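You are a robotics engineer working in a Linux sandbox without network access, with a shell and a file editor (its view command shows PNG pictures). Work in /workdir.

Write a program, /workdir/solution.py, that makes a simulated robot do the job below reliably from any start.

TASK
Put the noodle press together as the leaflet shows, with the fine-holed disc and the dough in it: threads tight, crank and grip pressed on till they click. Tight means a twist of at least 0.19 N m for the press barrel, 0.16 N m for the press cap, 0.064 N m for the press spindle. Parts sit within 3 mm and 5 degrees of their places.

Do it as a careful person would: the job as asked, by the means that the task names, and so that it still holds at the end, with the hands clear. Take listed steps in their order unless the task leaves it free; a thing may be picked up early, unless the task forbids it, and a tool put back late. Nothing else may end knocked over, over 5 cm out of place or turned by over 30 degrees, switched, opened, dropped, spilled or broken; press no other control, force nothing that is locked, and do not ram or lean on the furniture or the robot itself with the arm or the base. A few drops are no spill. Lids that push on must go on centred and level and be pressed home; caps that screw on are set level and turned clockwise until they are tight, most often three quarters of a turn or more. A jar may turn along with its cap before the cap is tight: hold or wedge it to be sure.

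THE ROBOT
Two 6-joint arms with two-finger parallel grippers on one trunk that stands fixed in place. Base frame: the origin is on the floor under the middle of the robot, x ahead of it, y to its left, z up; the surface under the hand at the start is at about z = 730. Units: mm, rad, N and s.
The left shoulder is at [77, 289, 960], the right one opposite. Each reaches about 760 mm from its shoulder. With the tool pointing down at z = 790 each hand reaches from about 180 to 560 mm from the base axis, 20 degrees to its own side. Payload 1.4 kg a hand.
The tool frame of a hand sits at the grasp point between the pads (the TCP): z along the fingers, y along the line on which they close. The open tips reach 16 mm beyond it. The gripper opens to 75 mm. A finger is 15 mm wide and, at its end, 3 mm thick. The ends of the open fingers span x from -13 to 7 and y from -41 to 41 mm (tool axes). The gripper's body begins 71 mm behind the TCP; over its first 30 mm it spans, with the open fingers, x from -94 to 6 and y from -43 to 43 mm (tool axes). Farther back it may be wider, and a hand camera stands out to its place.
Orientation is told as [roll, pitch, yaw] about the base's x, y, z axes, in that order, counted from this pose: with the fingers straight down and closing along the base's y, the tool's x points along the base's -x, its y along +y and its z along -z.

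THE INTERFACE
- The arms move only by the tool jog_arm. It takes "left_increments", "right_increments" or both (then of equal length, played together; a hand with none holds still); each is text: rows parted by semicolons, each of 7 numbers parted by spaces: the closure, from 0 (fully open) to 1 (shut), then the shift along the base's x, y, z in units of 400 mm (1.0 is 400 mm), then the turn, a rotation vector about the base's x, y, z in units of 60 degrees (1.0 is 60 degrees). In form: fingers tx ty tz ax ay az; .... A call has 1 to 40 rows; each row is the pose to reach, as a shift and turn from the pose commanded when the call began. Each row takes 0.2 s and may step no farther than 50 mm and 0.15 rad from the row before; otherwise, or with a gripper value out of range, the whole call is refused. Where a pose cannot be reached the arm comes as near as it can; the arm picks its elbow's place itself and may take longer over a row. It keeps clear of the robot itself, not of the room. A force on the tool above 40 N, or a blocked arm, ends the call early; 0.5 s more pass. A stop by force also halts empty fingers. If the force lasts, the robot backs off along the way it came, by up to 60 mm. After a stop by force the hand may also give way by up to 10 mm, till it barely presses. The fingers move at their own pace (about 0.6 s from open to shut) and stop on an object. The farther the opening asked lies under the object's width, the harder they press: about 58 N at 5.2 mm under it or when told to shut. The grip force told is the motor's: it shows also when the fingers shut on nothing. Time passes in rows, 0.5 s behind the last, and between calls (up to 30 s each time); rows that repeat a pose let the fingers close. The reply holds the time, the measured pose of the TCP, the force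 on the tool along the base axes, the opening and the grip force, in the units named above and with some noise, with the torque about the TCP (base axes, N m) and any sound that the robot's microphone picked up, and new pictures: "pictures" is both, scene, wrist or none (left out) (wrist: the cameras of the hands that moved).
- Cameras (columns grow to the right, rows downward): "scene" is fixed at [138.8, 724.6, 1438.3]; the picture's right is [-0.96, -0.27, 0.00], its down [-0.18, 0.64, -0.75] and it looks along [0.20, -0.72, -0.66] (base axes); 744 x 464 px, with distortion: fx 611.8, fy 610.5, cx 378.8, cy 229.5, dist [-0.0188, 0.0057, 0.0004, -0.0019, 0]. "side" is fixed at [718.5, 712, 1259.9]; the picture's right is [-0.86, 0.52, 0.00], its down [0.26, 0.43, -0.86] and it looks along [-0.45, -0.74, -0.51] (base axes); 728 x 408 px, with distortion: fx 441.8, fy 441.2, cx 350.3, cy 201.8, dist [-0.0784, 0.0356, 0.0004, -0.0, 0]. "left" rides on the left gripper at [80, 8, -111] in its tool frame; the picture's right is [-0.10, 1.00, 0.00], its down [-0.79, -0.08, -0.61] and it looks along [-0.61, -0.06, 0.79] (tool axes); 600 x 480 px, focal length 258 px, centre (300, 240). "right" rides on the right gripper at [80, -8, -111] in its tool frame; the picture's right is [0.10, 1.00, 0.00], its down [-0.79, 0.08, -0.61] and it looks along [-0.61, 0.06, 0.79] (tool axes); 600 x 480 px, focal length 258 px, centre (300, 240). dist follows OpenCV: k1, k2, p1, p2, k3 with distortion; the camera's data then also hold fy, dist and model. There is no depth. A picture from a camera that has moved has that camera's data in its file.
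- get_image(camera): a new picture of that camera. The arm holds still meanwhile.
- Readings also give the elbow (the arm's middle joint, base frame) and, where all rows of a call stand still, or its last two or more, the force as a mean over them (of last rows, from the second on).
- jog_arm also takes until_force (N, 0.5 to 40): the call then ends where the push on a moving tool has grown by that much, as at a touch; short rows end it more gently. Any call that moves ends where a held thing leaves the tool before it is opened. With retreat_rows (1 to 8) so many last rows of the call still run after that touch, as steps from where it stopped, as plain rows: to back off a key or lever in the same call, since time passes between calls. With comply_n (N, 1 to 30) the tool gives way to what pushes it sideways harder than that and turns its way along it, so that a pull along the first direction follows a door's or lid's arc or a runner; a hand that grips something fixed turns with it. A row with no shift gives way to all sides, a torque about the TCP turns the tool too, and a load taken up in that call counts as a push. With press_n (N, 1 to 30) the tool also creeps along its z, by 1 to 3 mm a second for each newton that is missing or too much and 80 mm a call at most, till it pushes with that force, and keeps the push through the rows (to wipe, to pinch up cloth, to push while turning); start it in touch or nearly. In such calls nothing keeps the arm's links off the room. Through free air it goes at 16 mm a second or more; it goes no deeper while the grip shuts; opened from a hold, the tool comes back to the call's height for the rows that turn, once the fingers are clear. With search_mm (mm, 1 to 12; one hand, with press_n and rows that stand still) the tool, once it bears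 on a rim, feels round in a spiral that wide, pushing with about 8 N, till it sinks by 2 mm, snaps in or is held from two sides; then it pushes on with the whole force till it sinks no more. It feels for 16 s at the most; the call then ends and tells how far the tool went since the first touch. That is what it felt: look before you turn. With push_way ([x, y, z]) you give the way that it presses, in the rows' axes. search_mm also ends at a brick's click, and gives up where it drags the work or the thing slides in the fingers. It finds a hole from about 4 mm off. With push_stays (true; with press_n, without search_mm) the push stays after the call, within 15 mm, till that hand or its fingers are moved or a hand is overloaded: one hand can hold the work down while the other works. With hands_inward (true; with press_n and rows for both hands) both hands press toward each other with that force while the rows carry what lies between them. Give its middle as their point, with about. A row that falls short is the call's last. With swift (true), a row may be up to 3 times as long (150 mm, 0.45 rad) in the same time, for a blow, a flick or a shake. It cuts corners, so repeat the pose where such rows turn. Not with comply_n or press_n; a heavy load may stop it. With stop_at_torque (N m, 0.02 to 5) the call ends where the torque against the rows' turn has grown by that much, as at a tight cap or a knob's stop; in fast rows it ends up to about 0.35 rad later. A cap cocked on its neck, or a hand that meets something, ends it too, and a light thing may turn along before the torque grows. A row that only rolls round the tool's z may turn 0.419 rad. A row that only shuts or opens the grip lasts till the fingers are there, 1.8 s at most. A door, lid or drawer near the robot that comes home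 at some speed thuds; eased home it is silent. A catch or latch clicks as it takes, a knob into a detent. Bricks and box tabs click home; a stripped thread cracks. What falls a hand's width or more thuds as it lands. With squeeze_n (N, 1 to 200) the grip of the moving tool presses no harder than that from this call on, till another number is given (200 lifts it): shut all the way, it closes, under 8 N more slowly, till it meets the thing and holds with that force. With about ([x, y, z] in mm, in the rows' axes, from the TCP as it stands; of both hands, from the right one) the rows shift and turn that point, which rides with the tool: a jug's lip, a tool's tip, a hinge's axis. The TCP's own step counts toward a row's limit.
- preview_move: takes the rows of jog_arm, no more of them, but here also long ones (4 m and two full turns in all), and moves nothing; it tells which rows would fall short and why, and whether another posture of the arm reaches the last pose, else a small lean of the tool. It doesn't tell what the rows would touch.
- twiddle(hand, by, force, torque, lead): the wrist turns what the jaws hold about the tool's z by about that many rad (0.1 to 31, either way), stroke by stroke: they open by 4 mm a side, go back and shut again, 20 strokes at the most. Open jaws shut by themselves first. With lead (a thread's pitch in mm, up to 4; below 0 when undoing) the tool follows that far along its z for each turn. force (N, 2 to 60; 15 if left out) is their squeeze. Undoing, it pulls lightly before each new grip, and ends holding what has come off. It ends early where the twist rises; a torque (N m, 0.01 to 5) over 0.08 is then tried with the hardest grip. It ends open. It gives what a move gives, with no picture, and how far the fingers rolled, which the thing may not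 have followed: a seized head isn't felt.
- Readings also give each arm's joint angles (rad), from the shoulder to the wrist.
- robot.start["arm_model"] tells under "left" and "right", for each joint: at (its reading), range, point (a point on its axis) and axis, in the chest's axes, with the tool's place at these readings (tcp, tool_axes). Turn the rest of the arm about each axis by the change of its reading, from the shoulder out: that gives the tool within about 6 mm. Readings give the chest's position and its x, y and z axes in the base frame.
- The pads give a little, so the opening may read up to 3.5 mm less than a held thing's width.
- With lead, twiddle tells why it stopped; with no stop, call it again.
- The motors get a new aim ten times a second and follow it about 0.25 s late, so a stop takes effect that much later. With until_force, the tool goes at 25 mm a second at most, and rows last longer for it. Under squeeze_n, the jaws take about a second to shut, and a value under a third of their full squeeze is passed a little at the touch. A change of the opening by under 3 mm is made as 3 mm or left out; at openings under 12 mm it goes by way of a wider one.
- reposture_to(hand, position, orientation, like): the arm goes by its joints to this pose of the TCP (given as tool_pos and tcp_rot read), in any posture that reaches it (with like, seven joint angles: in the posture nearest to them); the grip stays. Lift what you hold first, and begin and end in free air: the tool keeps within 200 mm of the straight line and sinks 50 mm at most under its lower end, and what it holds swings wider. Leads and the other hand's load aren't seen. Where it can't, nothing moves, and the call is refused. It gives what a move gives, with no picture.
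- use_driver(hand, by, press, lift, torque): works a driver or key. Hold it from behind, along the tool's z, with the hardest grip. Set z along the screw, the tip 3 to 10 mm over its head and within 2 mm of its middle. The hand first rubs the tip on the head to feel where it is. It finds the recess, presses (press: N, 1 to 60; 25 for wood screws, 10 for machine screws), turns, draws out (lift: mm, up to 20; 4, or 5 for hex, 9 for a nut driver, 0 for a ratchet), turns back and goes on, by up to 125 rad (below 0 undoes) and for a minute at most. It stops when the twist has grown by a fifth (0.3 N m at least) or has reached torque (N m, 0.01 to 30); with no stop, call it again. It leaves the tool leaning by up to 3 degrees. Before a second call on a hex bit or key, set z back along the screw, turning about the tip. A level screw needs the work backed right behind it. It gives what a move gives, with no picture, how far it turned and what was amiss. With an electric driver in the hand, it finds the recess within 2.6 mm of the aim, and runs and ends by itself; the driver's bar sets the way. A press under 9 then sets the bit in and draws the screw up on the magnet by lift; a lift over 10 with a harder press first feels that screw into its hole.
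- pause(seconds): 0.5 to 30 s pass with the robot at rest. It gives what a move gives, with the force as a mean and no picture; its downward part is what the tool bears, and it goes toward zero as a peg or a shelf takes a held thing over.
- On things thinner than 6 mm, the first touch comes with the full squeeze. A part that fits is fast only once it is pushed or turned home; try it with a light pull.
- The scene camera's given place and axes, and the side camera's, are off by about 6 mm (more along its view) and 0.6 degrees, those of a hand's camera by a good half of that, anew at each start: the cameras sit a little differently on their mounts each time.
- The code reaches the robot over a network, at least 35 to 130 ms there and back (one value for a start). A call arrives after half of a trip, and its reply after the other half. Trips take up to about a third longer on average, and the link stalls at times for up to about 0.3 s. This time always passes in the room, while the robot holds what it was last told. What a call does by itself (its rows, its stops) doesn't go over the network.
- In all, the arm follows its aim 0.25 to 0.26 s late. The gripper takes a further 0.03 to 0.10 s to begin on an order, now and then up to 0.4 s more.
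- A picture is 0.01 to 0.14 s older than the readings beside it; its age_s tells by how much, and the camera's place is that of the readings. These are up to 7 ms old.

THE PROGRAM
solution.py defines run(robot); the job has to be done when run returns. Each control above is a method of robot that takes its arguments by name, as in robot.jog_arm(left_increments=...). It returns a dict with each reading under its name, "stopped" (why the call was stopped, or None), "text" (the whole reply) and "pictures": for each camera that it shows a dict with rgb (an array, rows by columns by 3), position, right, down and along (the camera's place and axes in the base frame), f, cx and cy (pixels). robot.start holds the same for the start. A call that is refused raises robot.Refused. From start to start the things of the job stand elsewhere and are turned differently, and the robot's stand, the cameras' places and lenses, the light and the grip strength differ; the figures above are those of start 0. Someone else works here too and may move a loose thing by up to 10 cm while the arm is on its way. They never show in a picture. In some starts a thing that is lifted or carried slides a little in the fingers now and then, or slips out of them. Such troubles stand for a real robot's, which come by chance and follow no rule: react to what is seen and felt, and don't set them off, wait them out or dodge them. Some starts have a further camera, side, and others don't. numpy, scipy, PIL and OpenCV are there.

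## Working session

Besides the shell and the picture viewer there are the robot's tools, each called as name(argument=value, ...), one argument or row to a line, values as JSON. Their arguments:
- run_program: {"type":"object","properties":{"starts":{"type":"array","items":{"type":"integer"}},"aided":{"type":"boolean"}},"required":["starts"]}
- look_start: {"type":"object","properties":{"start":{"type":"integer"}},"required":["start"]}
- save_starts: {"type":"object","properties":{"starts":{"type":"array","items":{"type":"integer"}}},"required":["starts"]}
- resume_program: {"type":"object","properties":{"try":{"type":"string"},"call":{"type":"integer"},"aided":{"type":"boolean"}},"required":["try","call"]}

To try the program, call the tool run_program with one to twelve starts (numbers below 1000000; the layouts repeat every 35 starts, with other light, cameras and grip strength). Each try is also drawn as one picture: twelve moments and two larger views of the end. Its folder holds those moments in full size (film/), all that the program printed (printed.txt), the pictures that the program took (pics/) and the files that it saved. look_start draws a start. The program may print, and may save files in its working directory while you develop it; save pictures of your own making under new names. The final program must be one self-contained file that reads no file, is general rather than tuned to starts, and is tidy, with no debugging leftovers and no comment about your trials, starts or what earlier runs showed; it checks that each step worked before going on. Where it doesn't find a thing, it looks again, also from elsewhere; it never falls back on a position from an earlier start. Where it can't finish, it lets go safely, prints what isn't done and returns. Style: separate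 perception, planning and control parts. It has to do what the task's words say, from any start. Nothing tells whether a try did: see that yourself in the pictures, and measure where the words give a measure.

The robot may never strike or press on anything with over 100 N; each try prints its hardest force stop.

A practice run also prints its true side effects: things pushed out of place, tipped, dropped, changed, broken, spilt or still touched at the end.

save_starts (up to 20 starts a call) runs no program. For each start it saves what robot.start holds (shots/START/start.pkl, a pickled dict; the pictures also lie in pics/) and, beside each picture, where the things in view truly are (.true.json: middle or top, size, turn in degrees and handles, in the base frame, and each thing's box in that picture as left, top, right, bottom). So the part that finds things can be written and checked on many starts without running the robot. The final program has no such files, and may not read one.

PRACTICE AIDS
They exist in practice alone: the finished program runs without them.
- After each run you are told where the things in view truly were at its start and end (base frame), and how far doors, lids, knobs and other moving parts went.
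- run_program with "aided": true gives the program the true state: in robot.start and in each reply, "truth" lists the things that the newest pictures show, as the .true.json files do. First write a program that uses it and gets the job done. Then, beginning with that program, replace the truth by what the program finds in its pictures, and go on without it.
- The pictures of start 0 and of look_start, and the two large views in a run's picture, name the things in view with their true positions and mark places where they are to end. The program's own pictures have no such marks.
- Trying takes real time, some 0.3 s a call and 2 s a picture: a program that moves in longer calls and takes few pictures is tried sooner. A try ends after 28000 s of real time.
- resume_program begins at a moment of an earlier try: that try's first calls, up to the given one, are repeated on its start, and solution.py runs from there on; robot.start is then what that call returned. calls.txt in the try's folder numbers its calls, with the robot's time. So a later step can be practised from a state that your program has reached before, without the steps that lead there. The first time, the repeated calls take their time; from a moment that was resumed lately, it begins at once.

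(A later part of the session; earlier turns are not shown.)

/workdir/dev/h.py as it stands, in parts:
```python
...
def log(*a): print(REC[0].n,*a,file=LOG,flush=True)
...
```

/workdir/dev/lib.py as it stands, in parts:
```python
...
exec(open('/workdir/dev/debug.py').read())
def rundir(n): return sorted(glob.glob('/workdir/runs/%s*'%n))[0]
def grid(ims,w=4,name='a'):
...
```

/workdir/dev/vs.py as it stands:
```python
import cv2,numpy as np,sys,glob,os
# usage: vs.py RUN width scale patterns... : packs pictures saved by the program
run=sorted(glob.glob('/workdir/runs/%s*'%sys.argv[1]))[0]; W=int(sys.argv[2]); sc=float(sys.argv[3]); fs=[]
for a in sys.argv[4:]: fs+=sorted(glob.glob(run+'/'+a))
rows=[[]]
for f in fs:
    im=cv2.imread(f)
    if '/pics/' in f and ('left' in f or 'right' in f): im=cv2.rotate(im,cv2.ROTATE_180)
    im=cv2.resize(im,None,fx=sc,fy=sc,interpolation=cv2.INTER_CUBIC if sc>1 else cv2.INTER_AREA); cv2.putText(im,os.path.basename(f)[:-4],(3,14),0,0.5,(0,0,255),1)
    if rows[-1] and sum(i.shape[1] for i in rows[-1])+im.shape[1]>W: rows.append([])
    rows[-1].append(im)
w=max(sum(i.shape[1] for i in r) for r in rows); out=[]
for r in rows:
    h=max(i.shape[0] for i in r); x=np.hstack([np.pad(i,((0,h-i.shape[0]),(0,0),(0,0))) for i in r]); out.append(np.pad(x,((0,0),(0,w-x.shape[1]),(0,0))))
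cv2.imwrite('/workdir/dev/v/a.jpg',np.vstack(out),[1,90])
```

```bash
cd /workdir && cut -c1-260 runs/024_start0/log.txt
```

```text
43 stock missing [] {'spare disc 0': ([276, 269, 747], 1.65), 'spare disc 2': ([275, 98, 748], 1.58), 'disc': ([275, 183, 746], 1.64), 'dough': ([495, 223, 779], 1.7), 'grip': ([467, -34, 753], 1.7), 'spindle': ([452, -365, 799], 1.7), 'piston': ([382, 267, 75
43 MARK disc t 55 wall 68
43 site [ 295. -195.] 62 []
43 plan disc [('right', 20, 49, [404, -93, 767], 1)]
45    fit disc [-0.5  2.1  2.3] [0.3 0.  3.4] m 0.93 s 1.00
50    fit disc [-0.2 -0.3 -0.3] [-0.4 -0.3  0.1] m 0.82 s 1.00
50 picked right pos [272.2 178.  788.7] F [ 0.9  0.5 -0.5] T [-0.01  0.    0.05] w 47.2 gf 16.7 [] disc [279, 180, 779] y-90 t1 [777, 781]
55    fit disc [ 1.1 -0.1 -1.7] [-0.2  0.7  0.1] m 0.80 s 1.00
55    fit ring [0.8 1.9 0.4] [ 0.2 -0.1 -0.1] m 0.74 s 0.93
55   off [-0.  -1.4 24.9] [   0.5    0.8 -134.8] F [ 1.3  1.1 -0.8] disc [410, -91, 789] y-126 t0 [788, 791]; ring [409, -40, 751] y-90 t0 [742, 761]
60    fit disc [-0.  -0.   0.1] [ 0.  -0.3 -0. ] m 0.88 s 1.00
60    fit ring [-0.5  0.9 -0.1] [ 0.1 -0.1 -0.4] m 0.78 s 0.67
60   off [ 0.3 -0.8  3.6] [   0.    -0.5 -134.5] F [ 0.4 -0.5  3. ] disc [409, -90, 768] y-126 t1 [767, 770]; ring [409, -40, 751] y-90 t0 [742, 761]
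64    fit disc [-0.  -0.   0.1] [ 0. -0. -0.] m 0.87 s 1.00
64    fit ring [-0.2  0.5  0. ] [ 0.1 -0.1 -0. ] m 0.76 s 0.67
64   off [ 0.2 -0.8  3.4] [  -0.5   -0.2 -134.6] F [ 0.6 -0.7  2.4] disc [408, -91, 768] y-126 t1 [767, 770]; ring [409, -40, 751] y-90 t0 [742, 761]
69    fit disc [-0. -0.  0.] [ 0.  0. -0.] m 0.88 s 1.00
69    fit ring [ 0.4 -0.2 -0.1] [ 0.1 -0.2 -0. ] m 0.77 s 0.68
69   off [-0.6  0.4  3.4] [   0.1    0.3 -134.7] F [0.3 0.  6.1] disc [407, -91, 768] y-127 t0 [767, 770]; ring [409, -40, 751] y-90 t0 [742, 761]
69 MARK disc_over t 119 wall 221
69 enter True right pos [398.4 -94.1 775.8] F [0.3 0.  6.1] T [-0.17  0.05  0.02] w 47.2 gf 16.8 []
77    fit disc [ 0.5 -0.3 -0.8] [ 0.3 -2.4  2.2] m 0.50 s 0.58
77    fit ring [4.4 3.6 0.6] [ 0.2  0.  -2.3] m 0.74 s 0.88
77 inspect disc (array([ 0.5,  0.6, -1.4]), array([-0. , -2.5,  1.1]), 'yaw 87.8') disc [405, -89, 755] y-129 t22 [741, 769]; ring [407, -35, 751] y-92 t0 [742, 761]
77 MARK barrel t 139 wall 242
77 site [ 295. -195.] 62 []
77 plan ring [('right', 10, 61, [295, -195, 742], 1)]
80    fit ring [ 1.1 -0.5 -0. ] [0.1 0.  0. ] m 0.84 s 1.00
85    fit ring [-0.6 -0.4 -0. ] [ 0.2  0.1 -1.3] m 0.73 s 0.86
85 picked right pos [392.4 -94.4 785.6] F [-0.1 -0.4 -4.8] T [-0.02 -0.01 -0.01] w 60.8 gf 57.9 [] ring [400, -40, 773] y-91 t2 [761, 785]
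89 set down [ 295. -195.  742.]
89 plan barrel [('right', -55, 50, [257, -10, 742], 1), ('right', 20, 51, [295, -195, 757], 1)]
91    fit barrel [-13.2   1.    0.9] [ 0.  -0.  -6.3] m 0.23 s 1.00
91    fit barrel [-20.4  17.1   0.8] [ 0.3 -0.2  0.6] m 0.72 s 0.92
91 PRINT Trouble with the barrel: the barrel is not where it was.
92   push -0 left pos [240.  401.1 985.4] F [-0.1  0.1 -1.2] T [-0.01  0.01 -0.01] w 75.0 gf 0.0 []
93   push -0 right pos [258.8 -65.6 801.6] F [-1.  -0.5 -1.3] T [ 0.03 -0.02  0.  ] w 65.6 gf 0.0 []
136 stock missing [] {'spare disc 0': ([276, 269, 747], 1.65), 'spare disc 2': ([275, 98, 748], 1.58), 'dough': ([495, 221, 779], 1.67), 'grip': ([485, -84, 753], 1.68), 'spindle': ([452, -366, 800], 1.67), 'piston': ([382, 265, 751], 1.58), 'barrel': ([263, 1
136 site [ 295. -196.] 63 []
136 plan barrel [('right', -70, 50, [363, 59, 742], 1), ('right', 20, 51, [295, -196, 757], 1)]
138    fit barrel [-0.2  1.9  1.8] [ 0.  -0.   0.4] m 0.83 s 1.00
143    fit barrel [-0.1 -0.3 -0. ] [-0.  -0.4  0. ] m 0.67 s 0.95
143 picked right pos [241.3 -28.6 797. ] F [ 1.   0.7 -6.9] T [0.05 0.02 0.07] w 49.4 gf 58.0 [] barrel [264, 3, 788] y150 t88 [752, 825]
147 set down [363.  59. 742.]
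147 plan barrel [('right', 20, 51, [295, -196, 757], 1)]
149    fit barrel [-1.5  5.4  0.7] [0.3 0.2 6.8] m 0.81 s 1.00
154    fit barrel [0.7 0.1 0.4] [ 0.1  0.2 -0. ] m 0.65 s 1.00
154 picked right pos [357.1  58.6 837.8] F [-0.3  0.2 -5.5] T [ 0.04 -0.08  0.02] w 48.8 gf 58.4 [] barrel [358, 55, 812] y13 t3 [755, 869]
159    fit barrel [ 0.8 -0.2 -0.7] [ 0.1  0.2 -0. ] m 0.65 s 1.00
159    fit ring [ 0.7 -0.1  0.6] [ 0.2  0.3 -0.8] m 0.80 s 1.00
159   off [ 0.3  3.1 30.7] [  0.5  -0.3 -74.3] F [ 3.8  1.6 -1.7] barrel [299, -191, 845] y-6 t1 [789, 900]; ring [324, -148, 751] y-117 t0 [742, 761]
164    fit barrel [-0.5  0.1  0.3] [ 0.  -0.3 -0. ] m 0.65 s 1.00
164    fit ring [-0.5  0.1 -0. ] [ 0.1  0.4 -0.3] m 0.83 s 0.73
164   off [ 1.3 -1.4  3.3] [ -0.1  -0.5 -74. ] F [-0.4  0.5  0.1] barrel [303, -193, 818] y-6 t1 [763, 874]; ring [324, -148, 751] y-117 t0 [742, 761]
169    fit barrel [ 2.  -0.2  1.5] [ 0.1  0.5 -0.1] m 0.68 s 1.00
169    fit ring [-0.9  0.8  2.2] [0.1 0.2 0.2] m 0.85 s 0.68
169   off [-0.9  0.3 -1.6] [ -0.1   0.7 -74.3] F [ 1.3  0.5 -0.8] barrel [302, -193, 815] y-6 t0 [760, 870]; ring [324, -148, 751] y-117 t0 [742, 761]
173    fit barrel [-0.9  0.1  0.5] [ 0.1 -0.9 -0. ] m 0.66 s 1.00
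173    fit ring [ 1.2 -0.8 -1.3] [ 0.1  0.3 -0.1] m 0.83 s 0.76
173   off [ 0.7 -1.   5. ] [  0.1  -0.9 -74.4] F [ 0.5 -0.4 -1. ] barrel [302, -193, 820] y-6 t1 [764, 876]; ring [324, -148, 751] y-117 t0 [742, 761]
176    fit barrel [-0.1  0.   0.1] [ 0.  0. -0.] m 0.66 s 1.00
176    fit ring [ 0.1  0.2 -0.8] [ 0.1  0.4 -0.1] m 0.82 s 0.74
176   off [-0.3  0.   3.9] [ -0.5   0.1 -74.4] F [-0.4 -0.4 -1.8] barrel [301, -193, 819] y-6 t0 [764, 874]; ring [324, -148, 751] y-117 t0 [742, 761]
176 MARK barrel_over t 340 wall 501
179    fit barrel [ 0.5 -0.1 -0.3] [ 0.   0.3 -0. ] m 0.66 s 0.94
179    fit ring [-1.2  0.3  1.3] [0.  0.1 0.3] m 0.86 s 0.68
179   off [ 0.1 -0.1 -4.9] [ -0.5   0.4 -74.7] F [-0.2 -0.4  4.2] barrel [301, -193, 811] y-6 t0 [756, 867]; ring [324, -148, 752] y-117 t0 [742, 761]
179 enter True right pos [ 299.6 -192.9  840. ] F [-0.2 -0.4  4.2] T [-0.09  0.32 -0.04] w 48.8 gf 57.8 []
180   swing -1.2 right pos [ 301.1 -196.5  841.8] F [-3.3 -4.2  0.8] T [ 0.48 -0.23  0.12] w 48.8 gf 57.8 []
182 MARK barrel_on t 348 wall 517
185    fit ring [ 2.8 -2.6 -1.2] [-0.6 -0.  -0.2] m 0.87 s 0.65
190    fit barrel [-0.5  3.  -1.1] [ 0.3 -0.2 -0. ] m 0.85 s 0.97
190   part [ 296.7 -195.4  757.1] barrel [303, -194, 811] y-75 t0 [756, 866]; ring [325, -149, 751] y-117 t0 [742, 761]
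193   swing -3.9 right pos [ 296.7 -196.6  852.7] F [ 2.8 -0.5 -1.2] T [-0.05  0.1   0.05] w 49.0 gf 16.4 []
196    fit barrel [-0.2 -0.   0.8] [-0.  -0.1 -0. ] m 0.77 s 0.93
196   part [ 296.5 -195.4  756.1] barrel [303, -194, 809] y61 t0 [754, 864]; ring [325, -149, 752] y-117 t0 [742, 761]
199   swing -3.9 right pos [ 295.4 -196.   850.3] F [ 3.3 -0.4  0.5] T [0.05 0.17 0.03] w 49.2 gf 15.8 []
202    fit barrel [ 0.1 -1.4  0.1] [-0.1 -0.4  0. ] m 0.77 s 0.91
202   part [ 296.3 -196.7  754.3] barrel [302, -194, 807] y-163 t0 [752, 862]; ring [325, -150, 752] y-117 t0 [742, 761]
205   swing -3.9 right pos [ 295.  -196.4  848.1] F [ 3.9  0.4 -1.1] T [-0.05  0.24  0.05] w 49.6 gf 15.5 []
208    fit barrel [-0.7  0.1 -0.4] [-0.2 -0.1  0. ] m 0.76 s 0.91
208   part [ 295.6 -196.5  752.1] barrel [302, -195, 805] y-27 t0 [750, 860]; ring [325, -151, 752] y-118 t0 [742, 761]
211   swing -3.9 right pos [ 296.3 -198.9  845. ] F [-1.5  1.  -0.4] T [-0.24  0.08 -0.06] w 49.2 gf 14.6 ['stopped in row 16 (right hand): the torque grew by the amount asked; the commanded pose is now the measured one']
212   swing -0.5 right pos [ 297.5 -200.2  845.5] F [1.2 1.2 0. ] T [-0.1   0.    0.12] w 49.2 gf 14.2 []
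215    fit barrel [ 0.4 -1.6  1. ] [-0.  -0.3 -0. ] m 0.75 s 0.90
215   part [ 295.8 -198.1  751.2] barrel [302, -195, 804] y172 t0 [749, 859]; ring [325, -151, 751] y-118 t0 [742, 761]
218   swing -3.9 right pos [ 296.7 -198.4  846.5] F [1.4 1.4 0.3] T [ 0.1  -0.17 -0.07] w 49.6 gf 18.9 ['stopped in row 3 (right hand): the torque grew by the amount asked; the commanded pose is now the measured one']
219   swing -0.5 right pos [ 295.4 -198.2  845.7] F [-3.5 -1.1  0.1] T [ 0.17 -0.3   0.41] w 49.6 gf 17.5 []
229    fit barrel [-0.8  1.4 -1. ] [ 1.1 -0.   2.8] m 0.78 s 0.89
229    fit ring [-1.1  3.   1.2] [-0.   0.  -0.9] m 0.85 s 0.35
229 inspect barrel (array([ 0.3, -0. , -2.2]), array([ 1.1, -0. ,  3.7]), 'yaw 64.9') barrel [301, -195, 804] y172 t0 [749, 859]; ring [325, -151, 751] y-118 t0 [742, 761]
229 MARK dough t 454 wall 712
229 plan dough [('left', 35, 41, [293, -196, 854], 1)]
231    fit dough [-0.4  1.4  0.1] [-0.  -0.2  2.5] m 0.86 s 1.00
236    fit dough [ 0.9 -0.8 -2.7] [-0.4 -2.   0.2] m 0.69 s 1.00
236 picked left pos [483.9 224.7 835.7] F [-1.   0.6 -2.9] T [ 0.   -0.05  0.02] w 34.8 gf 2.8 [] dough [485, 227, 806] y-161 t1 [764, 847]
241    fit dough [2.8 0.1 4.7] [ 0.8  0.5 -0.4] m 0.76 s 1.00
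241    fit ring [-2.5 -3.2  0.4] [ 0.4  0.6 -0.5] m 0.81 s 0.59
241   off [ 9.3  6.  13.7] [   1.     1.1 -104.6] F [-0.3  1.6 -1.6] dough [300, -185, 914] y153 t3 [872, 956]; barrel [301, -195, 804] y172 t0 [749, 859]
245    fit dough [-0.  0.  0.] [-0.  0.  0.] m 0.79 s 1.00
245    fit ring [ 0.  -0.2  0.6] [0.3 0.6 0. ] m 0.79 s 0.49
245   off [-0.3 -0.4  3.4] [  -0.2    0.1 -104.6] F [ 2.2 -1.  -0.2] dough [300, -196, 904] y153 t2 [863, 946]; barrel [301, -195, 804] y172 t0 [749, 859]
245 MARK dough_over t 480 wall 741
248    fit dough [ 0.8 -0.  -0.2] [-0.   0.8  0. ] m 0.74 s 0.88
248    fit ring [0.8 0.7 0.6] [ 0.5  0.7 -0. ] m 0.83 s 0.46
248   off [  0.5   1.6 -10.9] [   0.9    0.4 -104.6] F [ 1.6 -4.2 -0.2] dough [300, -195, 891] y153 t2 [849, 933]; barrel [301, -195, 804] y172 t0 [749, 859]
248 enter True left pos [ 294.2 -199.3  931.6] F [ 1.6 -4.2 -0.2] T [-0.02  0.03 -0.03] w 33.6 gf 3.6 []
257    fit dough [-0.1  0.3 -4.2] [ -0.3   0.1 -19.3] m 0.50 s 0.35
257    fit ring [ 2.4  0.4 -2.1] [0.3 0.3 0.7] m 0.85 s 0.96
257 inspect dough (array([-0.5,  1.1, -2.1]), array([ -0.5,  -0.3, -19.9]), 'yaw 41.5') dough [300, -195, 789] y149 t0 [748, 830]; ring [325, -151, 751] y-118 t0 [742, 761]
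257 MARK piston t 504 wall 766
257 plan piston [('left', 30, 16, [295, -197, 853], 1)]
260    fit piston [ 2.  -0.3  0. ] [-0.  -0.  -2.1] m 0.94 s 1.00
265    fit piston [ 0.7 -0.2 -1.3] [ 0.1 -0.5 -0.1] m 0.87 s 0.93
265 picked left pos [376.9 264.7 799.8] F [ 0.4  0.4 -3. ] T [-0.01 -0.05 -0.02] w 14.8 gf 27.5 [] piston [380, 266, 783] y87 t1 [770, 795]
270    fit piston [ 1.8 -0.   0.1] [ 0.4  1.7 -0.2] m 0.76 s 0.94
270    fit ring [-2.3  0.6  2.5] [0.6 0.6 0. ] m 0.86 s 0.73
270   off [ 6.1  4.3 13.7] [   2.6    1.7 -105.2] F [-2.3  4.9 -3.3] piston [300, -188, 886] y43 t2 [873, 899]; barrel [301, -195, 804] y172 t0 [749, 859]
275    fit piston [-0.   0.  -0.2] [ 0.   0.4 -0. ] m 0.76 s 0.94
275    fit ring [-0.3  0.6  1.1] [ 0.5  0.8 -0.1] m 0.85 s 0.69
275   off [ 0.8 -0.6  0.5] [   0.3    0.1 -105.1] F [-0.4 -0.9  0.7] piston [301, -194, 873] y43 t1 [861, 885]; barrel [301, -195, 804] y172 t0 [749, 859]
280    fit piston [ 0.   0.1 -0.1] [-0. -0.  0.] m 0.78 s 0.94
280    fit ring [0.  0.3 0.3] [0.5 0.7 0. ] m 0.86 s 0.69
280   off [0.9 0.6 0.7] [   0.2    0.  -105.2] F [-1.4  4.3 -0.6] piston [300, -193, 873] y43 t1 [861, 886]; barrel [301, -195, 804] y172 t0 [749, 859]
285    fit piston [ 0.1  0.  -0.2] [-0.  -0.1  0. ] m 0.76 s 0.94
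285    fit ring [ 0.2 -0.1 -0. ] [ 0.5  0.7 -0.2] m 0.85 s 0.66
285   off [-0.4 -0.5  5.6] [  -0.5    0.1 -105.3] F [ 1.  -0.2  0.4] piston [301, -195, 878] y42 t1 [866, 890]; barrel [301, -195, 804] y172 t0 [749, 859]
290    fit piston [-0.1 -0.   0.1] [-0.   0.2  0. ] m 0.77 s 0.94
290    fit ring [-0.5  0.3  0.1] [0.4 0.8 0.2] m 0.85 s 0.69
290   off [0.7 0.6 0.9] [   0.4    0.2 -105.5] F [0.4 1.1 0.4] piston [300, -194, 874] y42 t1 [861, 886]; barrel [301, -195, 804] y172 t0 [749, 859]
290 MARK piston_over t 550 wall 815
293    fit piston [ 0.4 -0.1 -0.6] [ 0.1 -0.2 -0.1] m 0.71 s 0.64
293    fit ring [ 0.5  0.3 -0.3] [ 0.5  0.8 -0. ] m 0.86 s 0.73
293   off [ -0.2   0.5 -10.3] [  -0.3    0.1 -105.5] F [ 1.  -1.4  0.2] piston [300, -195, 862] y42 t1 [850, 874]; barrel [301, -195, 804] y172 t0 [749, 859]
293 enter True left pos [ 291.8 -197.5  885.6] F [ 1.  -1.4  0.2] T [ 0.04  0.05 -0.05] w 14.8 gf 27.0 []
302    fit piston [ 0.3 -0.7 -5.5] [ 0.6  1.4 -2.5] m 0.94 s 0.68
302    fit ring [ 2.5 -1.7 -3.5] [0.1 0.4 0.2] m 0.87 s 1.00
302 inspect piston (array([-0.5, -0.5, -2. ]), array([ 0.5,  1.1, -2.7]), 'yaw 58.8') piston [302, -196, 842] y42 t0 [830, 854]; ring [325, -151, 751] y-118 t0 [742, 761]
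302 MARK cap t 574 wall 838
302 plan cap [('right', -15, 57.5, [295, -197, 858], 1)]
304    fit cap [-0.6  1.3 -2.1] [ 0.1 -0.3 11.7] m 0.83 s 1.00
309    fit cap [ 2.7  0.2 -3.4] [-0.   1.3 -0. ] m 0.80 s 1.00
309 picked right pos [206.3 -90.2 789.9] F [ 0.1 -0.6 -4.7] T [ 0.07 -0.06  0.01] w 56.4 gf 57.9 [] cap [210, -90, 786] y25 t1 [770, 801]
314    fit cap [-0.2 -0.1  4.8] [ 0.7 -2.2  0.2] m 0.81 s 1.00
314    fit ring [-1.3  0.3  0.8] [ 0.2 -0.4 -3.3] m 0.49 s 0.94
314   off [ 0.2 -0.  15.2] [ 0.4 -2.1 33.4] F [0.2 1.9 0.6] cap [301, -196, 889] y108 t2 [873, 906]; barrel [301, -195, 804] y172 t0 [749, 859]
319    fit cap [ 0. -0. -0.] [0.1 0.  0. ] m 0.78 s 1.00
319    fit ring [-0.3 -0.3  1.3] [ 0.2 -0.1 -0.1] m 0.48 s 0.80
319   off [ 0.9 -0.1  1.5] [-0.1 -0.1 33.5] F [ 0.4 -0.2  0.9] cap [301, -194, 877] y108 t1 [862, 893]; barrel [301, -195, 804] y172 t0 [749, 859]
323    fit cap [ 0.  0. -0.] [0.1 0.  0. ] m 0.78 s 1.00
323    fit ring [ 0.4 -0.1  0.9] [ 0.2 -0.1 -0. ] m 0.48 s 0.82
323   off [-0.  -0.1  2. ] [-0.3 -0.2 33.6] F [ 1.8 -0.4  1.7] cap [301, -195, 878] y108 t1 [863, 894]; barrel [301, -195, 804] y172 t0 [749, 859]
323 MARK cap_over t 608 wall 879
326    fit cap [ 0.   0.  -0.1] [0.  0.3 0. ] m 0.78 s 1.00
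326    fit ring [-0.5 -0.   0. ] [ 0.2 -0.2 -0. ] m 0.46 s 0.66
326   off [ 0.2  0.3 -5.3] [-0.4  0.2 33.7] F [ 1.6 -0.2  3.5] cap [301, -195, 872] y108 t0 [856, 887]; barrel [301, -195, 804] y172 t0 [749, 859]
326 enter True right pos [ 293.1 -192.8  880.2] F [ 1.6 -0.2  3.5] T [-0.08  0.29 -0.04] w 56.2 gf 56.3 []
327   swing -1.2 right pos [ 298.4 -196.3  879.4] F [-2.2  0.2 -2.5] T [ 0.09 -0.09  0.08] w 56.2 gf 56.1 []
329 MARK cap_on t 617 wall 895
332    fit ring [ 0.8  1.6 -3.6] [-0.4 -0.   2.3] m 0.85 s 0.49
337    fit cap [-1.4  0.   1. ] [ 0.2  0.1 -0. ] m 0.82 s 1.00
337   part [ 295.2 -197.1  859. ] cap [301, -195, 871] y39 t0 [856, 886]; ring [325, -152, 751] y-119 t0 [742, 761]
340   swing -3.9 right pos [ 295.  -198.7  874.2] F [ 1.2  0.8 -1.3] T [ 0.02 -0.01  0.08] w 56.8 gf 8.6 []
343    fit cap [ 0.1 -0.7  0. ] [ 0.1  0.1 -0. ] m 0.76 s 1.00
343   part [ 295.3 -197.7  857.1] cap [301, -196, 869] y175 t0 [854, 884]; ring [325, -152, 751] y-119 t0 [742, 761]
346   swing -3.9 right pos [ 294.8 -197.4  868.8] F [ 2.9  1.8 -4. ] T [ 0.05 -0.07  0.08] w 57.2 gf 17.3 []
349    fit cap [ 0.1 -1.1 -0.4] [-0.   0.2  0. ] m 0.79 s 1.00
349   part [ 295.4 -198.9  854.9] cap [301, -196, 867] y-47 t0 [852, 882]; ring [325, -152, 751] y-119 t0 [742, 761]
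352   swing -3.9 right pos [ 294.5 -197.   869.4] F [3.3 0.2 1.6] T [-0.02  0.15  0.05] w 57.6 gf 12.4 []
355    fit cap [-0.5  0.8  0. ] [-0.   0.2  0. ] m 0.78 s 1.00
355   part [ 294.8 -198.   853. ] cap [301, -196, 865] y90 t0 [850, 880]; ring [325, -152, 751] y-119 t0 [742, 761]
358   swing -3.9 right pos [ 292.5 -198.9  867.6] F [-4.1  0.5 -1.3] T [-0.15  0.09 -0.12] w 57.6 gf 10.7 ['stopped in row 16 (right hand): the torque grew by the amount asked; the commanded pose is now the measured one']
359   swing -0.5 right pos [ 293.6 -198.5  867.6] F [ 0.9  1.4 -0.1] T [-0.08  0.05  0.23] w 57.6 gf 10.7 []
362    fit cap [ 0.1 -0.   0.7] [0.1 0.1 0. ] m 0.78 s 1.00
362   part [ 295.  -198.1  851.8] cap [301, -196, 864] y-68 t0 [849, 879]; ring [325, -152, 751] y-119 t0 [742, 761]
365   swing -3.9 right pos [ 295.4 -197.8  866.3] F [ 0.1 -1.4  0.3] T [ 0.07 -0.05 -0.13] w 57.4 gf 10.7 ['stopped in row 3 (right hand): the torque grew by the amount asked; the commanded pose is now the measured one']
366   swing -0.5 right pos [ 294.5 -198.6  865.2] F [-2.3 -0.6  0.5] T [-0.04 -0.04  0.37] w 57.6 gf 15.5 []
376    fit cap [-0.2 -1.   1.9] [ 0.7  0.1 -0.3] m 0.78 s 1.00
376    fit ring [-3.4  1.2  0.5] [ 0.  -0.3 -0.6] m 0.85 s 0.31
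376 inspect cap (array([ 0.2, -0.7,  1.4]), array([0.6, 0.4, 0.4]), 'yaw 60.1') cap [301, -196, 864] y-73 t0 [849, 879]; ring [325, -152, 751] y-119 t0 [742, 761]
376 MARK spindle t 722 wall 1080
376 plan spindle [('right', 20, 21.2, [292, -199, 876], 1)]
379    fit spindle [0.7 0.5 0.2] [-0.4 -0.4 -0.4] m 0.84 s 1.00
384    fit spindle [ 1.5 -0.3 -1. ] [ 0.3 -1.3 -0.1] m 0.74 s 1.00
384 picked right pos [ 450.2 -366.2  894.2] F [-1.6  0.9 -2.9] T [-0.02 -0.05 -0.04] w 20.6 gf 57.7 [] spindle [456, -361, 848] y-92 t1 [788, 907]
389    fit spindle [-1.3  0.1  1.6] [ 0.1  0.1 -0. ] m 0.70 s 1.00
389    fit ring [ 1.  -1.6  0.7] [0.1 0.1 0.3] m 0.78 s 0.93
389   off [ 1.3 -1.1 24.5] [ -0.2  -0.5 -15.1] F [2.6 1.7 0.5] spindle [300, -197, 965] y-46 t1 [905, 1025]; cap [301, -196, 864] y-73 t0 [849, 879]
392    fit spindle [-0.4  0.   0.9] [ 0.   0.7 -0. ] m 0.66 s 1.00
392    fit ring [-0.7  0.2  0. ] [ 0.1  0.  -0.1] m 0.79 s 0.97
392   off [-0.2  0.1  1.9] [  0.3   0.9 -15.2] F [ 1.4  1.4 -0.1] spindle [298, -197, 944] y-46 t2 [884, 1004]; cap [301, -196, 864] y-73 t0 [849, 879]
392 MARK spindle_over t 749 wall 1108
395    fit spindle [ 0.3 -0.  -0.1] [-0.   0.5  0. ] m 0.74 s 0.97
395    fit ring [-0.1  0.2 -0.8] [0.1 0.1 0.1] m 0.80 s 0.95
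395   off [ 1.3 -1.  -7.1] [  0.3   0.8 -15.3] F [0.6 1.7 0. ] spindle [301, -196, 934] y-46 t0 [875, 994]; cap [301, -196, 864] y-73 t0 [849, 879]
395 enter False right pos [ 295.7 -198.4  981.4] F [0.6 1.7 0. ] T [-0.04  0.04 -0.02] w 20.6 gf 57.1 []
398    fit spindle [-2.7 -0.1 -6.7] [-0.1 -0.3  0. ] m 0.61 s 1.00
398    fit ring [ 1.4 -0.9  0.2] [ 0.1 -0.  -0.1] m 0.79 s 0.96
398   off [-1.9  0.8 15.9] [  0.2  -0.2 -15.2] F [ 1.5  0.2 -2.2] spindle [297, -199, 950] y-46 t0 [890, 1009]; cap [301, -196, 864] y-73 t0 [849, 879]
403    fit spindle [-0.9  0.  -0.8] [ 0.   0.3 -0. ] m 0.66 s 1.00
403    fit ring [-1.2  0.6 -0.1] [ 0.2  0.2 -0. ] m 0.79 s 0.95
403   off [ 1.2 -0.2  3.8] [  0.    0.2 -15.1] F [ 0.9  0.8 -0.3] spindle [299, -196, 937] y-46 t0 [877, 996]; cap [301, -196, 864] y-73 t0 [849, 879]
407    fit spindle [-0. -0. -0.] [ 0.   0.2 -0. ] m 0.62 s 1.00
407    fit ring [ 0.  -0.2  0.1] [ 0.1  0.1 -0. ] m 0.80 s 0.96
407   off [-0.2  0.4  3.1] [  0.1   0.3 -15.2] F [1.9 1.7 2. ] spindle [298, -197, 936] y-46 t1 [876, 996]; cap [301, -196, 864] y-73 t0 [849, 879]
407 MARK spindle_over t 763 wall 1132
410    fit spindle [ 0.3  0.1 -0.6] [-0.1  1.9  0. ] m 0.67 s 1.00
410    fit ring [-0.   0.3 -0.4] [ 0.1  0.1 -0.1] m 0.80 s 0.91
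410   off [ 1.3 -0.8  0.4] [  0.3   0.5 -15.1] F [0.9 0.4 5.2] spindle [301, -196, 932] y-46 t0 [873, 992]; cap [301, -196, 864] y-73 t0 [849, 879]
410 enter False right pos [ 294.8 -198.8  979.8] F [0.9 0.4 5.2] T [-0.11  0.27 -0.04] w 20.6 gf 58.2 []
413    fit spindle [3.8 0.  7.9] [ 0.1 -0.6  0. ] m 0.71 s 1.00
413    fit ring [ 1.1 -1.   0.6] [0.1 0.  0. ] m 0.80 s 0.83
413   off [ 1.7 -1.9 -1.1] [ -0.7  -1.5 -15. ] F [ 0.5  0.4 -0.8] spindle [300, -197, 939] y-46 t2 [880, 999]; cap [301, -196, 864] y-73 t0 [849, 879]
418    fit spindle [-0.2  0.  -0.3] [-0.  -0.8  0. ] m 0.67 s 1.00
418    fit ring [-0.8  0.8 -0.8] [0.1 0.1 0.1] m 0.80 s 0.86
418   off [ 2.5 -1.7  3.3] [ -0.4  -0.9 -15.3] F [1.5 1.5 1. ] spindle [301, -196, 943] y-46 t1 [884, 1003]; cap [301, -196, 864] y-73 t0 [849, 879]
422    fit spindle [ 0.  -0.   0.1] [-0.1 -0.3  0. ] m 0.71 s 1.00
422    fit ring [ 0.3 -0.2  0.3] [0.1 0.1 0. ] m 0.80 s 0.92
422   off [ 0.7 -0.4  2.4] [  0.2  -0.4 -15.6] F [2.5 2.  1.3] spindle [299, -197, 943] y-47 t0 [883, 1002]; cap [301, -196, 864] y-73 t0 [849, 879]
422 MARK spindle_over t 776 wall 1155
425    fit spindle [-0.1  0.   0.4] [ 0.   0.1 -0. ] m 0.72 s 0.96
425    fit ring [-1.2  0.3  0.2] [ 0.  -0.2 -0. ] m 0.80 s 0.93
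425   off [ 1.7 -0.8 -8.3] [  0.1  -0.4 -15.6] F [1.6 1.5 2.3] spindle [300, -197, 932] y-47 t1 [873, 992]; cap [300, -197, 864] y-73 t0 [849, 880]
425 enter False right pos [ 294.1 -200.2  980.3] F [1.6 1.5 2.3] T [-0.14  0.15 -0.04] w 20.6 gf 57.7 []
428    fit spindle [-0.1 -0.  -0.6] [-0.1 -2.9  0.1] m 0.67 s 1.00
428    fit ring [-2.6  2.8  0.2] [ 0.  -0.  -0.1] m 0.78 s 0.93
428   off [ 6.  -4.1  6.1] [ -0.8  -2.1 -15.5] F [-1.7 -1.5 -2.6] spindle [298, -199, 946] y-47 t0 [887, 1006]; cap [296, -199, 864] y-73 t0 [849, 879]
433    fit spindle [ 0.2 -0.  -0.1] [ 0.1  1.4 -0. ] m 0.67 s 1.00
433    fit ring [-1.5  0.2 -0.7] [ 0.1  0.1 -0.3] m 0.79 s 0.97
433   off [-1.2  1.2  4.2] [  0.8   1.1 -15.4] F [1.5 1.  0.5] spindle [294, -200, 944] y-47 t2 [884, 1004]; cap [296, -199, 864] y-73 t0 [849, 879]
436    fit spindle [-0.1  0.   0.6] [ 0.1  0.7 -0. ] m 0.67 s 1.00
436    fit ring [-0.7  0.   0.3] [0.1 0.1 0.1] m 0.79 s 0.96
436   off [-0.2  0.8  2. ] [ -0.    0.8 -15.4] F [1.9 1.9 0.8] spindle [293, -199, 943] y-47 t1 [883, 1003]; cap [296, -199, 864] y-73 t0 [849, 879]
440    fit spindle [-0.1  0.  -0. ] [-0.  -0.2  0. ] m 0.66 s 1.00
440    fit ring [ 0.5 -0.2 -0. ] [ 0.1  0.1 -0.1] m 0.78 s 0.94
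440   off [-0.3 -0.1  4.3] [ -0.   -0.2 -15.4] F [1.5 1.9 0.4] spindle [293, -201, 945] y-47 t0 [885, 1004]; cap [296, -199, 864] y-73 t0 [849, 879]
440 MARK spindle_over t 792 wall 1178
443    fit spindle [-0.2 -0.   0.3] [-0.  -0.6  0. ] m 0.69 s 0.97
443    fit ring [-0.3  0.3  0.2] [0.1 0.1 0.1] m 0.80 s 0.94
443   off [ 1.7 -1.1 -7.3] [ -0.2  -0.8 -15.4] F [ 2.1  1.4 -0.1] spindle [295, -200, 933] y-47 t1 [874, 993]; cap [296, -199, 864] y-73 t0 [849, 879]
443 enter False right pos [ 288.2 -203.   981.4] F [ 2.1  1.4 -0.1] T [-0.01  0.03 -0.06] w 20.6 gf 58.0 []
446    fit spindle [-0.2  0.   0.3] [0.  0.1 0. ] m 0.66 s 1.00
446    fit ring [ 1.8 -0.   0.4] [ 0.1 -0.1  0. ] m 0.78 s 0.96
446   off [-2.8  2.6  5. ] [  0.5   0.7 -15.6] F [-1.8 -1.5 -3.3] spindle [291, -201, 946] y-47 t1 [886, 1006]; cap [296, -199, 864] y-73 t0 [849, 879]
451    fit spindle [ 0.1 -0.  -0.2] [-0.  -0.2  0. ] m 0.65 s 1.00
451    fit ring [-1.2 -0.5 -0.6] [ 0.   0.1 -0.1] m 0.79 s 0.96
451   off [ 0.8 -0.1  4. ] [ -0.1  -0.1 -15.9] F [1.1 1.1 0.2] spindle [294, -200, 945] y-47 t0 [885, 1004]; cap [296, -199, 864] y-73 t0 [849, 879]
455    fit spindle [ 0.7 -0.1  0.7] [ 0.3 -0.6 -0.1] m 0.64 s 1.00
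455    fit ring [ 0.1  0.3 -0. ] [ 0.1  0.  -0.1] m 0.79 s 0.96
455   off [ 0.5 -1.1  2.6] [ -0.5  -0.5 -15.9] F [2.6 2.2 0.8] spindle [294, -200, 943] y-48 t1 [883, 1002]; cap [296, -199, 864] y-73 t0 [849, 879]
458    fit spindle [ 0.1 -0.  -0.1] [ 0.1 -0.  -0. ] m 0.66 s 1.00
458    fit ring [-0.2 -0.1 -0.3] [0.1 0.2 0. ] m 0.78 s 0.96
458   off [ 0.4 -0.   3.4] [ -0.1   0.2 -16.1] F [1.6 1.6 1.1] spindle [294, -200, 943] y-48 t1 [884, 1003]; cap [296, -199, 864] y-73 t0 [849, 879]
458 MARK spindle_over t 807 wall 1201
461    fit spindle [-0.1  0.   0.5] [ 0.  -0.1  0. ] m 0.65 s 0.97
461    fit ring [-0.6  0.3  0.4] [-0.1  0.   0.1] m 0.79 s 0.95
461   off [ 1.7 -0.9 -8.4] [ -0.1  -0.1 -16.2] F [2.3 1.3 1.5] spindle [295, -199, 932] y-48 t0 [873, 992]; cap [295, -199, 864] y-73 t0 [849, 879]
461 enter False right pos [ 289.3 -202.   981.4] F [2.3 1.3 1.5] T [-0.06  0.16 -0.04] w 20.6 gf 58.3 []
462 PRINT Trouble with the spindle: the spindle does not go in.
463   push -0 left pos [ 257.7 -148.6  945.5] F [ 0.3 -1.1  0.6] T [-0.04  0.    0.01] w 74.8 gf 0.0 []
464   push -0 right pos [ 286.8 -203.3  998.3] F [-0.5  0.2 -1. ] T [-0.04 -0.01  0.  ] w 20.6 gf 58.4 []
469 set down [ 453. -365.  740.]
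513 stock missing ['spindle'] {'spare disc 0': ([276, 269, 747], 1.65), 'spare disc 2': ([275, 98, 748], 1.58), 'grip': ([485, -83, 754], 1.69), 'crank': ([340, -368, 760], 1.26)}
555 stock missing ['spindle'] {'spare disc 0': ([276, 269, 747], 1.65), 'spare disc 2': ([275, 98, 748], 1.58), 'grip': ([485, -84, 754], 1.68), 'crank': ([340, -365, 758], 1.35)}
597 stock missing ['spindle'] {'spare disc 0': ([276, 269, 747], 1.65), 'spare disc 2': ([275, 98, 748], 1.58), 'grip': ([485, -83, 753], 1.69), 'crank': ([340, -367, 760], 1.4)}
597 PRINT Trouble with the spindle: the spindle is nowhere to be seen.
598   push -0 left pos [240.7 401.5 983.6] F [1.4 0.8 0.6] T [ 0.05 -0.03  0.02] w 74.8 gf 0.1 []
599   push -0 right pos [ 239.7 -400.   985. ] F [ 0.4 -0.6  0.7] T [ 0.05  0.02 -0.04] w 74.8 gf 0.0 []
641 stock missing ['spindle'] {'spare disc 0': ([276, 269, 747], 1.65), 'spare disc 2': ([275, 98, 748], 1.58), 'grip': ([485, -83, 754], 1.66), 'crank': ([340, -368, 760], 1.34)}
683 stock missing ['spindle'] {'spare disc 0': ([276, 269, 747], 1.65), 'spare disc 2': ([275, 98, 748], 1.58), 'grip': ([484, -83, 753], 1.67), 'crank': ([340, -367, 759], 1.26)}
725 stock missing ['spindle'] {'spare disc 0': ([276, 269, 747], 1.65), 'spare disc 2': ([275, 98, 748], 1.58), 'grip': ([485, -83, 754], 1.7), 'crank': ([340, -367, 760], 1.26)}
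725 PRINT Trouble with the spindle: the spindle is nowhere to be seen.
726   push -0 left pos [239.9 402.2 986.4] F [-0.2 -0.4  0.9] T [0.02 0.   0.04] w 74.8 gf 0.1 []
727   push -0 right pos [ 239.6 -400.3  985.7] F [-0.1  0.   0.5] T [ 0.    0.01 -0.02] w 74.8 gf 0.0 []
769 stock missing ['spindle'] {'spare disc 0': ([276, 269, 747], 1.65), 'spare disc 2': ([275, 98, 748], 1.58), 'grip': ([485, -83, 753], 1.68), 'crank': ([340, -367, 760], 1.33)}
811 stock missing ['spindle'] {'spare disc 0': ([276, 269, 747], 1.65), 'spare disc 2': ([275, 98, 748], 1.58), 'grip': ([485, -83, 753], 1.67), 'crank': ([340, -367, 760], 1.38)}
853 stock missing ['spindle'] {'spare disc 0': ([276, 269, 747], 1.65), 'spare disc 2': ([275, 98, 748], 1.58), 'grip': ([485, -83, 753], 1.69), 'crank': ([340, -367, 760], 1.3)}
853 PRINT Trouble with the spindle: the spindle is nowhere to be seen.
854   push -0 left pos [240.7 400.2 983.8] F [1.5 0.5 0.1] T [0.03 0.04 0.01] w 74.8 gf 0.1 []
855   push -0 right pos [ 240.9 -401.   984.8] F [-1.3  1.3 -0.7] T [ 0.   -0.02  0.03] w 74.8 gf 0.0 []
897 stock missing ['spindle'] {'spare disc 0': ([276, 269, 747], 1.65), 'spare disc 2': ([275, 98, 748], 1.58), 'grip': ([485, -83, 753], 1.68), 'crank': ([340, -367, 760], 1.3)}
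939 stock missing ['spindle'] {'spare disc 0': ([276, 269, 747], 1.65), 'spare disc 2': ([275, 98, 748], 1.58), 'grip': ([486, -83, 753], 1.72), 'crank': ([340, -367, 759], 1.32)}
981 stock missing ['spindle'] {'spare disc 0': ([276, 269, 747], 1.65), 'spare disc 2': ([275, 98, 748], 1.58), 'grip': ([485, -83, 754], 1.62), 'crank': ([340, -367, 760], 1.33)}
981 PRINT Trouble with the spindle: the spindle is nowhere to be seen.
981 PRINT Giving up: the spindle could not be put on. Not done: spindle, crank, grip.
982   push -0 left pos [240.7 401.1 986.6] F [ 0.7 -0.6  0.6] T [0.   0.01 0.01] w 74.8 gf 0.1 []
983   push -0 right pos [ 240.1 -400.4  984.5] F [-0.2  0.7 -0.8] T [ 0.   -0.03  0.01] w 74.8 gf 0.1 []
983 END wall 1899
```

```bash
cd /workdir && cat > dev/lg.sh <<'E'
#!/bin/bash
# lg.sh RUN from to [all] : log lines between call numbers
d=$(ls -d /workdir/runs/$1* | head -1)
awk -v a=${2:-0} -v b=${3:-99999} '($1+0>=a && $1+0<=b) || $1!~/^[0-9]+$/' $d/log.txt | grep -v "push -0" | { if [ -z "$4" ]; then grep -v "   fit "; else cat; fi; } | sed -E 's/  +/ /g; s/\[ /[/g; s/, /,/g; s/the commanded pose is now the measured one//; s/ \[\]//' | cut -c1-${W:-190}
E
chmod +x dev/lg.sh; dev/lg.sh 024_start1/ 0 400 | grep -v "swing\| part \|MARK" | head -70
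```

```text
awk: fatal: cannot open file `/workdir/runs/024_start1/calls.txt/log.txt' for reading: Not a directory
```

```bash
cd /workdir && sed -i 's#^d=.*#d=/workdir/runs/$1; [ -d $d ] || d=$(ls -d /workdir/runs/$1* | head -1)#' dev/lg.sh; dev/lg.sh 024_start1 0 400 | grep -v "swing\| part \|MARK\|stock" | head -60
```

```text
43 site [250. -128.] 74
43 plan ring [('left',10,61,[250,-128,742],1)]
50 picked left pos [414.7 -39.3 783.2] F [0. 0. -3.] T [-0.1 -0.02 0.03] w 61.2 gf 52.4 ring [404,16,771] y-90 t2 [759,783]
54 set down [250. -128. 742.]
54 plan disc [('left',0,49,[250,-128,766],1)]
61 picked left pos [291.1 229.3 796.4] F [-0.5 0.3 -1.9] T [0.03 -0.05 0. ] w 47.5 gf 15.2 disc [283,232,786] y-90 t1 [784,788]
66 off [-8.3 3.6 19.3] [-1.8 -3.6 -59.3] F [-3.3 7.1 -0.1] disc [239,-121,784] y-65 t1 [782,786]; ring [256,-75,751] y-106 t0 [742,761]
70 off [-0.3 1.5 5.5] [-0.2 -0.1 -59. ] F [-1.7 2.6 1. ] disc [244,-113,767] y-65 t4 [764,771]; ring [256,-75,751] y-106 t0 [742,761]
73 off [0.6 1.5 5.8] [0.3 0.4 -59.3] F [0. 1.7 0.8] disc [246,-113,766] y-65 t4 [763,770]; ring [256,-75,751] y-106 t0 [742,761]
78 off [0.2 3.1 6.6] [-0.4 -0.7 -59.9] F [-0.9 2.5 1. ] disc [246,-113,764] y-66 t1 [762,766]; ring [256,-75,751] y-106 t0 [742,761]
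83 off [-0.4 1.3 4.9] [-0.6 -0.9 -60.2] F [1.9 -0.3 3.4] disc [249,-114,761] y-66 t0 [760,763]; ring [256,-75,751] y-106 t0 [742,761]
88 off [1.6 0.4 5.3] [-0.5 -0.9 -60.9] F [1.9 0.3 5.9] disc [252,-113,761] y-66 t0 [760,763]; ring [256,-75,751] y-106 t0 [742,761]
93 off [1.8 1.1 5.5] [-0.3 -0.7 -62.2] F [2.2 1.7 8.3] disc [253,-114,761] y-66 t0 [760,763]; ring [256,-76,751] y-106 t0 [742,761]
96 enter True left pos [258.6 -123.5 772.1] F [3.4 2.3 11.8] T [0.07 -0.09 -0.07] w 47.5 gf 15.7
104 inspect disc (array([0.3,-0.1,0.7]),array([1.3,-1.9,-25.2]),'yaw 48.6') disc [254,-121,761] y-66 t0 [760,762]; ring [258,-83,751] y-106 t0 [742,761]
104 site [265. -98.] 74
104 plan ring
104 plan ring
104 PRINT Trouble with the barrel: no hand can bring the ring to its place.
149 site [253. -132.] 74
149 plan barrel [('right',55,51,[375,7,742],1),('right',20,51,[253,-132,758],1)]
156 picked right pos [500.7 -56. 776.3] F [0. -0.5 -4.1] T [0.01 -0.03 0.04] w 49.0 gf 52.2 barrel [487,-34,779] y-166 t88 [742,816]
160 set down [375. 7. 742.]
160 plan barrel [('right',20,51,[253,-132,758],1)]
167 picked right pos [374.2 2. 840.4] F [-1.2 -0.7 -5.7] T [0. -0.1 -0.07] w 49.0 gf 52.1 barrel [363,-5,817] y-80 t2 [761,873]
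172 off [-12.1 1.8 31.4] [1. 0.7 -74.1] F [1.8 2.5 -3.1] barrel [243,-139,841] y-83 t2 [785,896]; ring [258,-83,751] y-106 t0 [742,761]
177 off [5.3 -4.2 5. ] [-0.2 -1.7 -74.2] F [-1.7 -4.8 16.4] barrel [250,-126,818] y-82 t2 [762,874]; ring [258,-83,751] y-106 t0 [742,761]
182 off [3.1 -1.9 2.8] [-0.3 0.1 -73.7] F [-4.7 -5.8 22.6] barrel [247,-128,818] y-82 t2 [762,874]; ring [258,-83,751] y-106 t0 [742,761]
187 off [-0.1 0.4 1.4] [0.1 0.6 -73.7] F [-4.1 -6.6 22.4] barrel [243,-131,818] y-82 t2 [762,874]; ring [258,-83,751] y-106 t0 [742,761]
190 off [17.8 -8.4 1. ] [0.6 -1.5 -74.2] F [-1.2 -4.2 19.9] barrel [256,-118,817] y-82 t1 [762,873]; ring [258,-83,751] y-106 t0 [742,761]
190 enter False right pos [266.7 -110.4 840.5] F [-1.2 -4.2 19.9] T [0.02 0.34 0.07] w 49.0 gf 51.8
193 off [3.1 -0.9 2.4] [-0.3 0.5 -73.6] F [3. 2.5 0.2] barrel [246,-128,818] y-82 t2 [762,874]; ring [258,-83,751] y-106 t0 [742,761]
198 off [-3.2 2.2 -2.2] [0.1 1.6 -72.8] F [-0.5 -1.5 1.8] barrel [241,-133,814] y-82 t5 [756,872]; ring [258,-83,751] y-106 t0 [742,761]
203 off [0.3 0.6 1.7] [0. 0.9 -73. ] F [0.2 -0.8 -1.1] barrel [244,-130,819] y-82 t4 [762,876]; ring [258,-83,751] y-106 t0 [742,761]
206 off [1.3 -0.6 -5.8] [0.3 -0.5 -74.2] F [-0.6 -1.4 3.8] barrel [246,-128,812] y-82 t1 [756,867]; ring [260,-81,752] y-106 t1 [742,762]
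206 enter True right pos [257. -120.4 836.2] F [-0.6 -1.4 3.8] T [0.2 0.11 0.07] w 49.0 gf 52.5
209 PRINT Trouble with the barrel: the right hand was stopped (out of reach).
218 inspect barrel (array([-3.3,0.4,3.6]),array([-0.4,0.6,10.4]),'yaw 85.0') barrel [250,-128,811] y-151 t0 [756,866]; ring [263,-79,751] y-104 t0 [742,761]
330 inspect barrel (array([0.6,-0.4,0.5]),array([0.8,-0.3,-16.3]),'yaw 68.6') barrel [255,-132,804] y99 t0 [749,859]; ring [268,-84,751] y-105 t0 [742,761]
330 plan dough [('right',0,41,[263,-127,854],1)]
338 picked right pos [207.8 102. 843.9] F [0.6 -0.6 -3. ] T [0.06 -0.01 0. ] w 33.1 gf 6.0 dough [198,94,810] y-145 t0 [769,851]
343 off [-9.8 6.5 28.1] [0.2 6.6 -75. ] F [-0.7 0.8 0.2] dough [255,-132,924] y-137 t1 [882,966]; barrel [255,-132,804] y99 t0 [749,859]
347 off [1.3 -0.1 0.5] [-0. 0.5 -75.1] F [1.3 0.4 1.4] dough [261,-126,899] y-137 t5 [856,942]; barrel [255,-132,804] y99 t0 [749,859]
351 off [3.1 -1.7 3.2] [0.3 -1.7 -75.5] F [1.2 -0.3 0.7] dough [260,-127,902] y-137 t6 [859,945]; barrel [255,-132,804] y99 t0 [749,859]
356 off [-0. -0.7 3.6] [0.3 -0.5 -75.2] F [1.5 -0.7 1.1] dough [259,-129,902] y-137 t4 [859,945]; barrel [255,-132,804] y99 t0 [749,859]
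359 off [-3.8 1.9 -4.9] [0.5 -2.3 -74.8] F [-0.2 -0.8 4.1] dough [256,-132,896] y-137 t12 [851,941]; barrel [255,-132,804] y99 t0 [749,859]
359 enter True right pos [264.9 -126.7 927.8] F [-0.2 -0.8 4.1] T [0.03 -0.02 0.02] w 33.1 gf 6.3
368 inspect dough None dough [237,-127,878] y-128 t78 [842,915]; ring [268,-84,751] y-105 t0 [742,761]
368 PRINT Trouble with the dough: the dough does not sit in its place.
376 inspect dough None dough [236,-127,878] y-128 t81 [844,913]; ring [268,-84,751] y-105 t0 [742,761]
```

```bash
cd /workdir && sed -i "s#^run=sorted.*W=#run='/workdir/runs/'+sys.argv[1]; run=run if os.path.isdir(run) else sorted(glob.glob(run+'*'))[0]; W=#" dev/vs.py && sed -i "s#^def rundir(n): return #def rundir(n): return '/workdir/runs/'+n if os.path.isdir('/workdir/runs/'+n) else #" dev/lib.py && python3 dev/vs.py 024_start1 1300 0.8 'v066*' 'v070*' 'v093*' 'v104*' 'v343*' 'v347*' 'v356*' 'v359*'; dev/lg.sh 024_start1 55 70 all;  dev/lg.sh 024_start1 338 347 all
```

```text
56 fit disc [4.1 -3.3 1.3] [-0.1 -0.1 3.8] m 0.95 s 1.00
61 fit disc [-0.7 -0.1 1. ] [0.2 -0.2 0. ] m 0.59 s 1.00
61 picked left pos [291.1 229.3 796.4] F [-0.5 0.3 -1.9] T [0.03 -0.05 0. ] w 47.5 gf 15.2 disc [283,232,786] y-90 t1 [784,788]
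66 fit disc [-1. 0. 2.9] [0.3 -4.4 0. ] m 0.64 s 1.00
66 fit ring [9.2 -1. -0.9] [-0. 0.3 -0.4] m 0.56 s 0.48
66 off [-8.3 3.6 19.3] [-1.8 -3.6 -59.3] F [-3.3 7.1 -0.1] disc [239,-121,784] y-65 t1 [782,786]; ring [256,-75,751] y-106 t0 [742,761]
70 fit disc [0.7 -0.1 -1.2] [0. 0.1 0. ] m 0.78 s 1.00
70 fit ring [-0.5 -1. -1.9] [0. 0.3 -0.2] m 0.62 s 0.47
70 off [-0.3 1.5 5.5] [-0.2 -0.1 -59. ] F [-1.7 2.6 1. ] disc [244,-113,767] y-65 t4 [764,771]; ring [256,-75,751] y-106 t0 [742,761]
338 fit dough [1.8 -0.2 -1.6] [-0.3 -1.1 0.2] m 0.75 s 1.00
338 picked right pos [207.8 102. 843.9] F [0.6 -0.6 -3. ] T [0.06 -0.01 0. ] w 33.1 gf 6.0 dough [198,94,810] y-145 t0 [769,851]
343 fit dough [5.3 0.3 -4.9] [-1.3 6.3 0.2] m 0.54 s 1.00
343 fit ring [1.6 -1.8 0.2] [0.4 -0.1 -0.4] m 0.53 s 0.71
343 off [-9.8 6.5 28.1] [0.2 6.6 -75. ] F [-0.7 0.8 0.2] dough [255,-132,924] y-137 t1 [882,966]; barrel [255,-132,804] y99 t0 [749,859]
347 fit dough [-0.4 -0.1 0.5] [-0.1 0.3 0. ] m 0.48 s 1.00
347 fit ring [-1.1 0.6 0.9] [0.4 -0.1 0.1] m 0.53 s 0.84
347 off [1.3 -0.1 0.5] [-0. 0.5 -75.1] F [1.3 0.4 1.4] dough [261,-126,899] y-137 t5 [856,942]; barrel [255,-132,804] y99 t0 [749,859]
```

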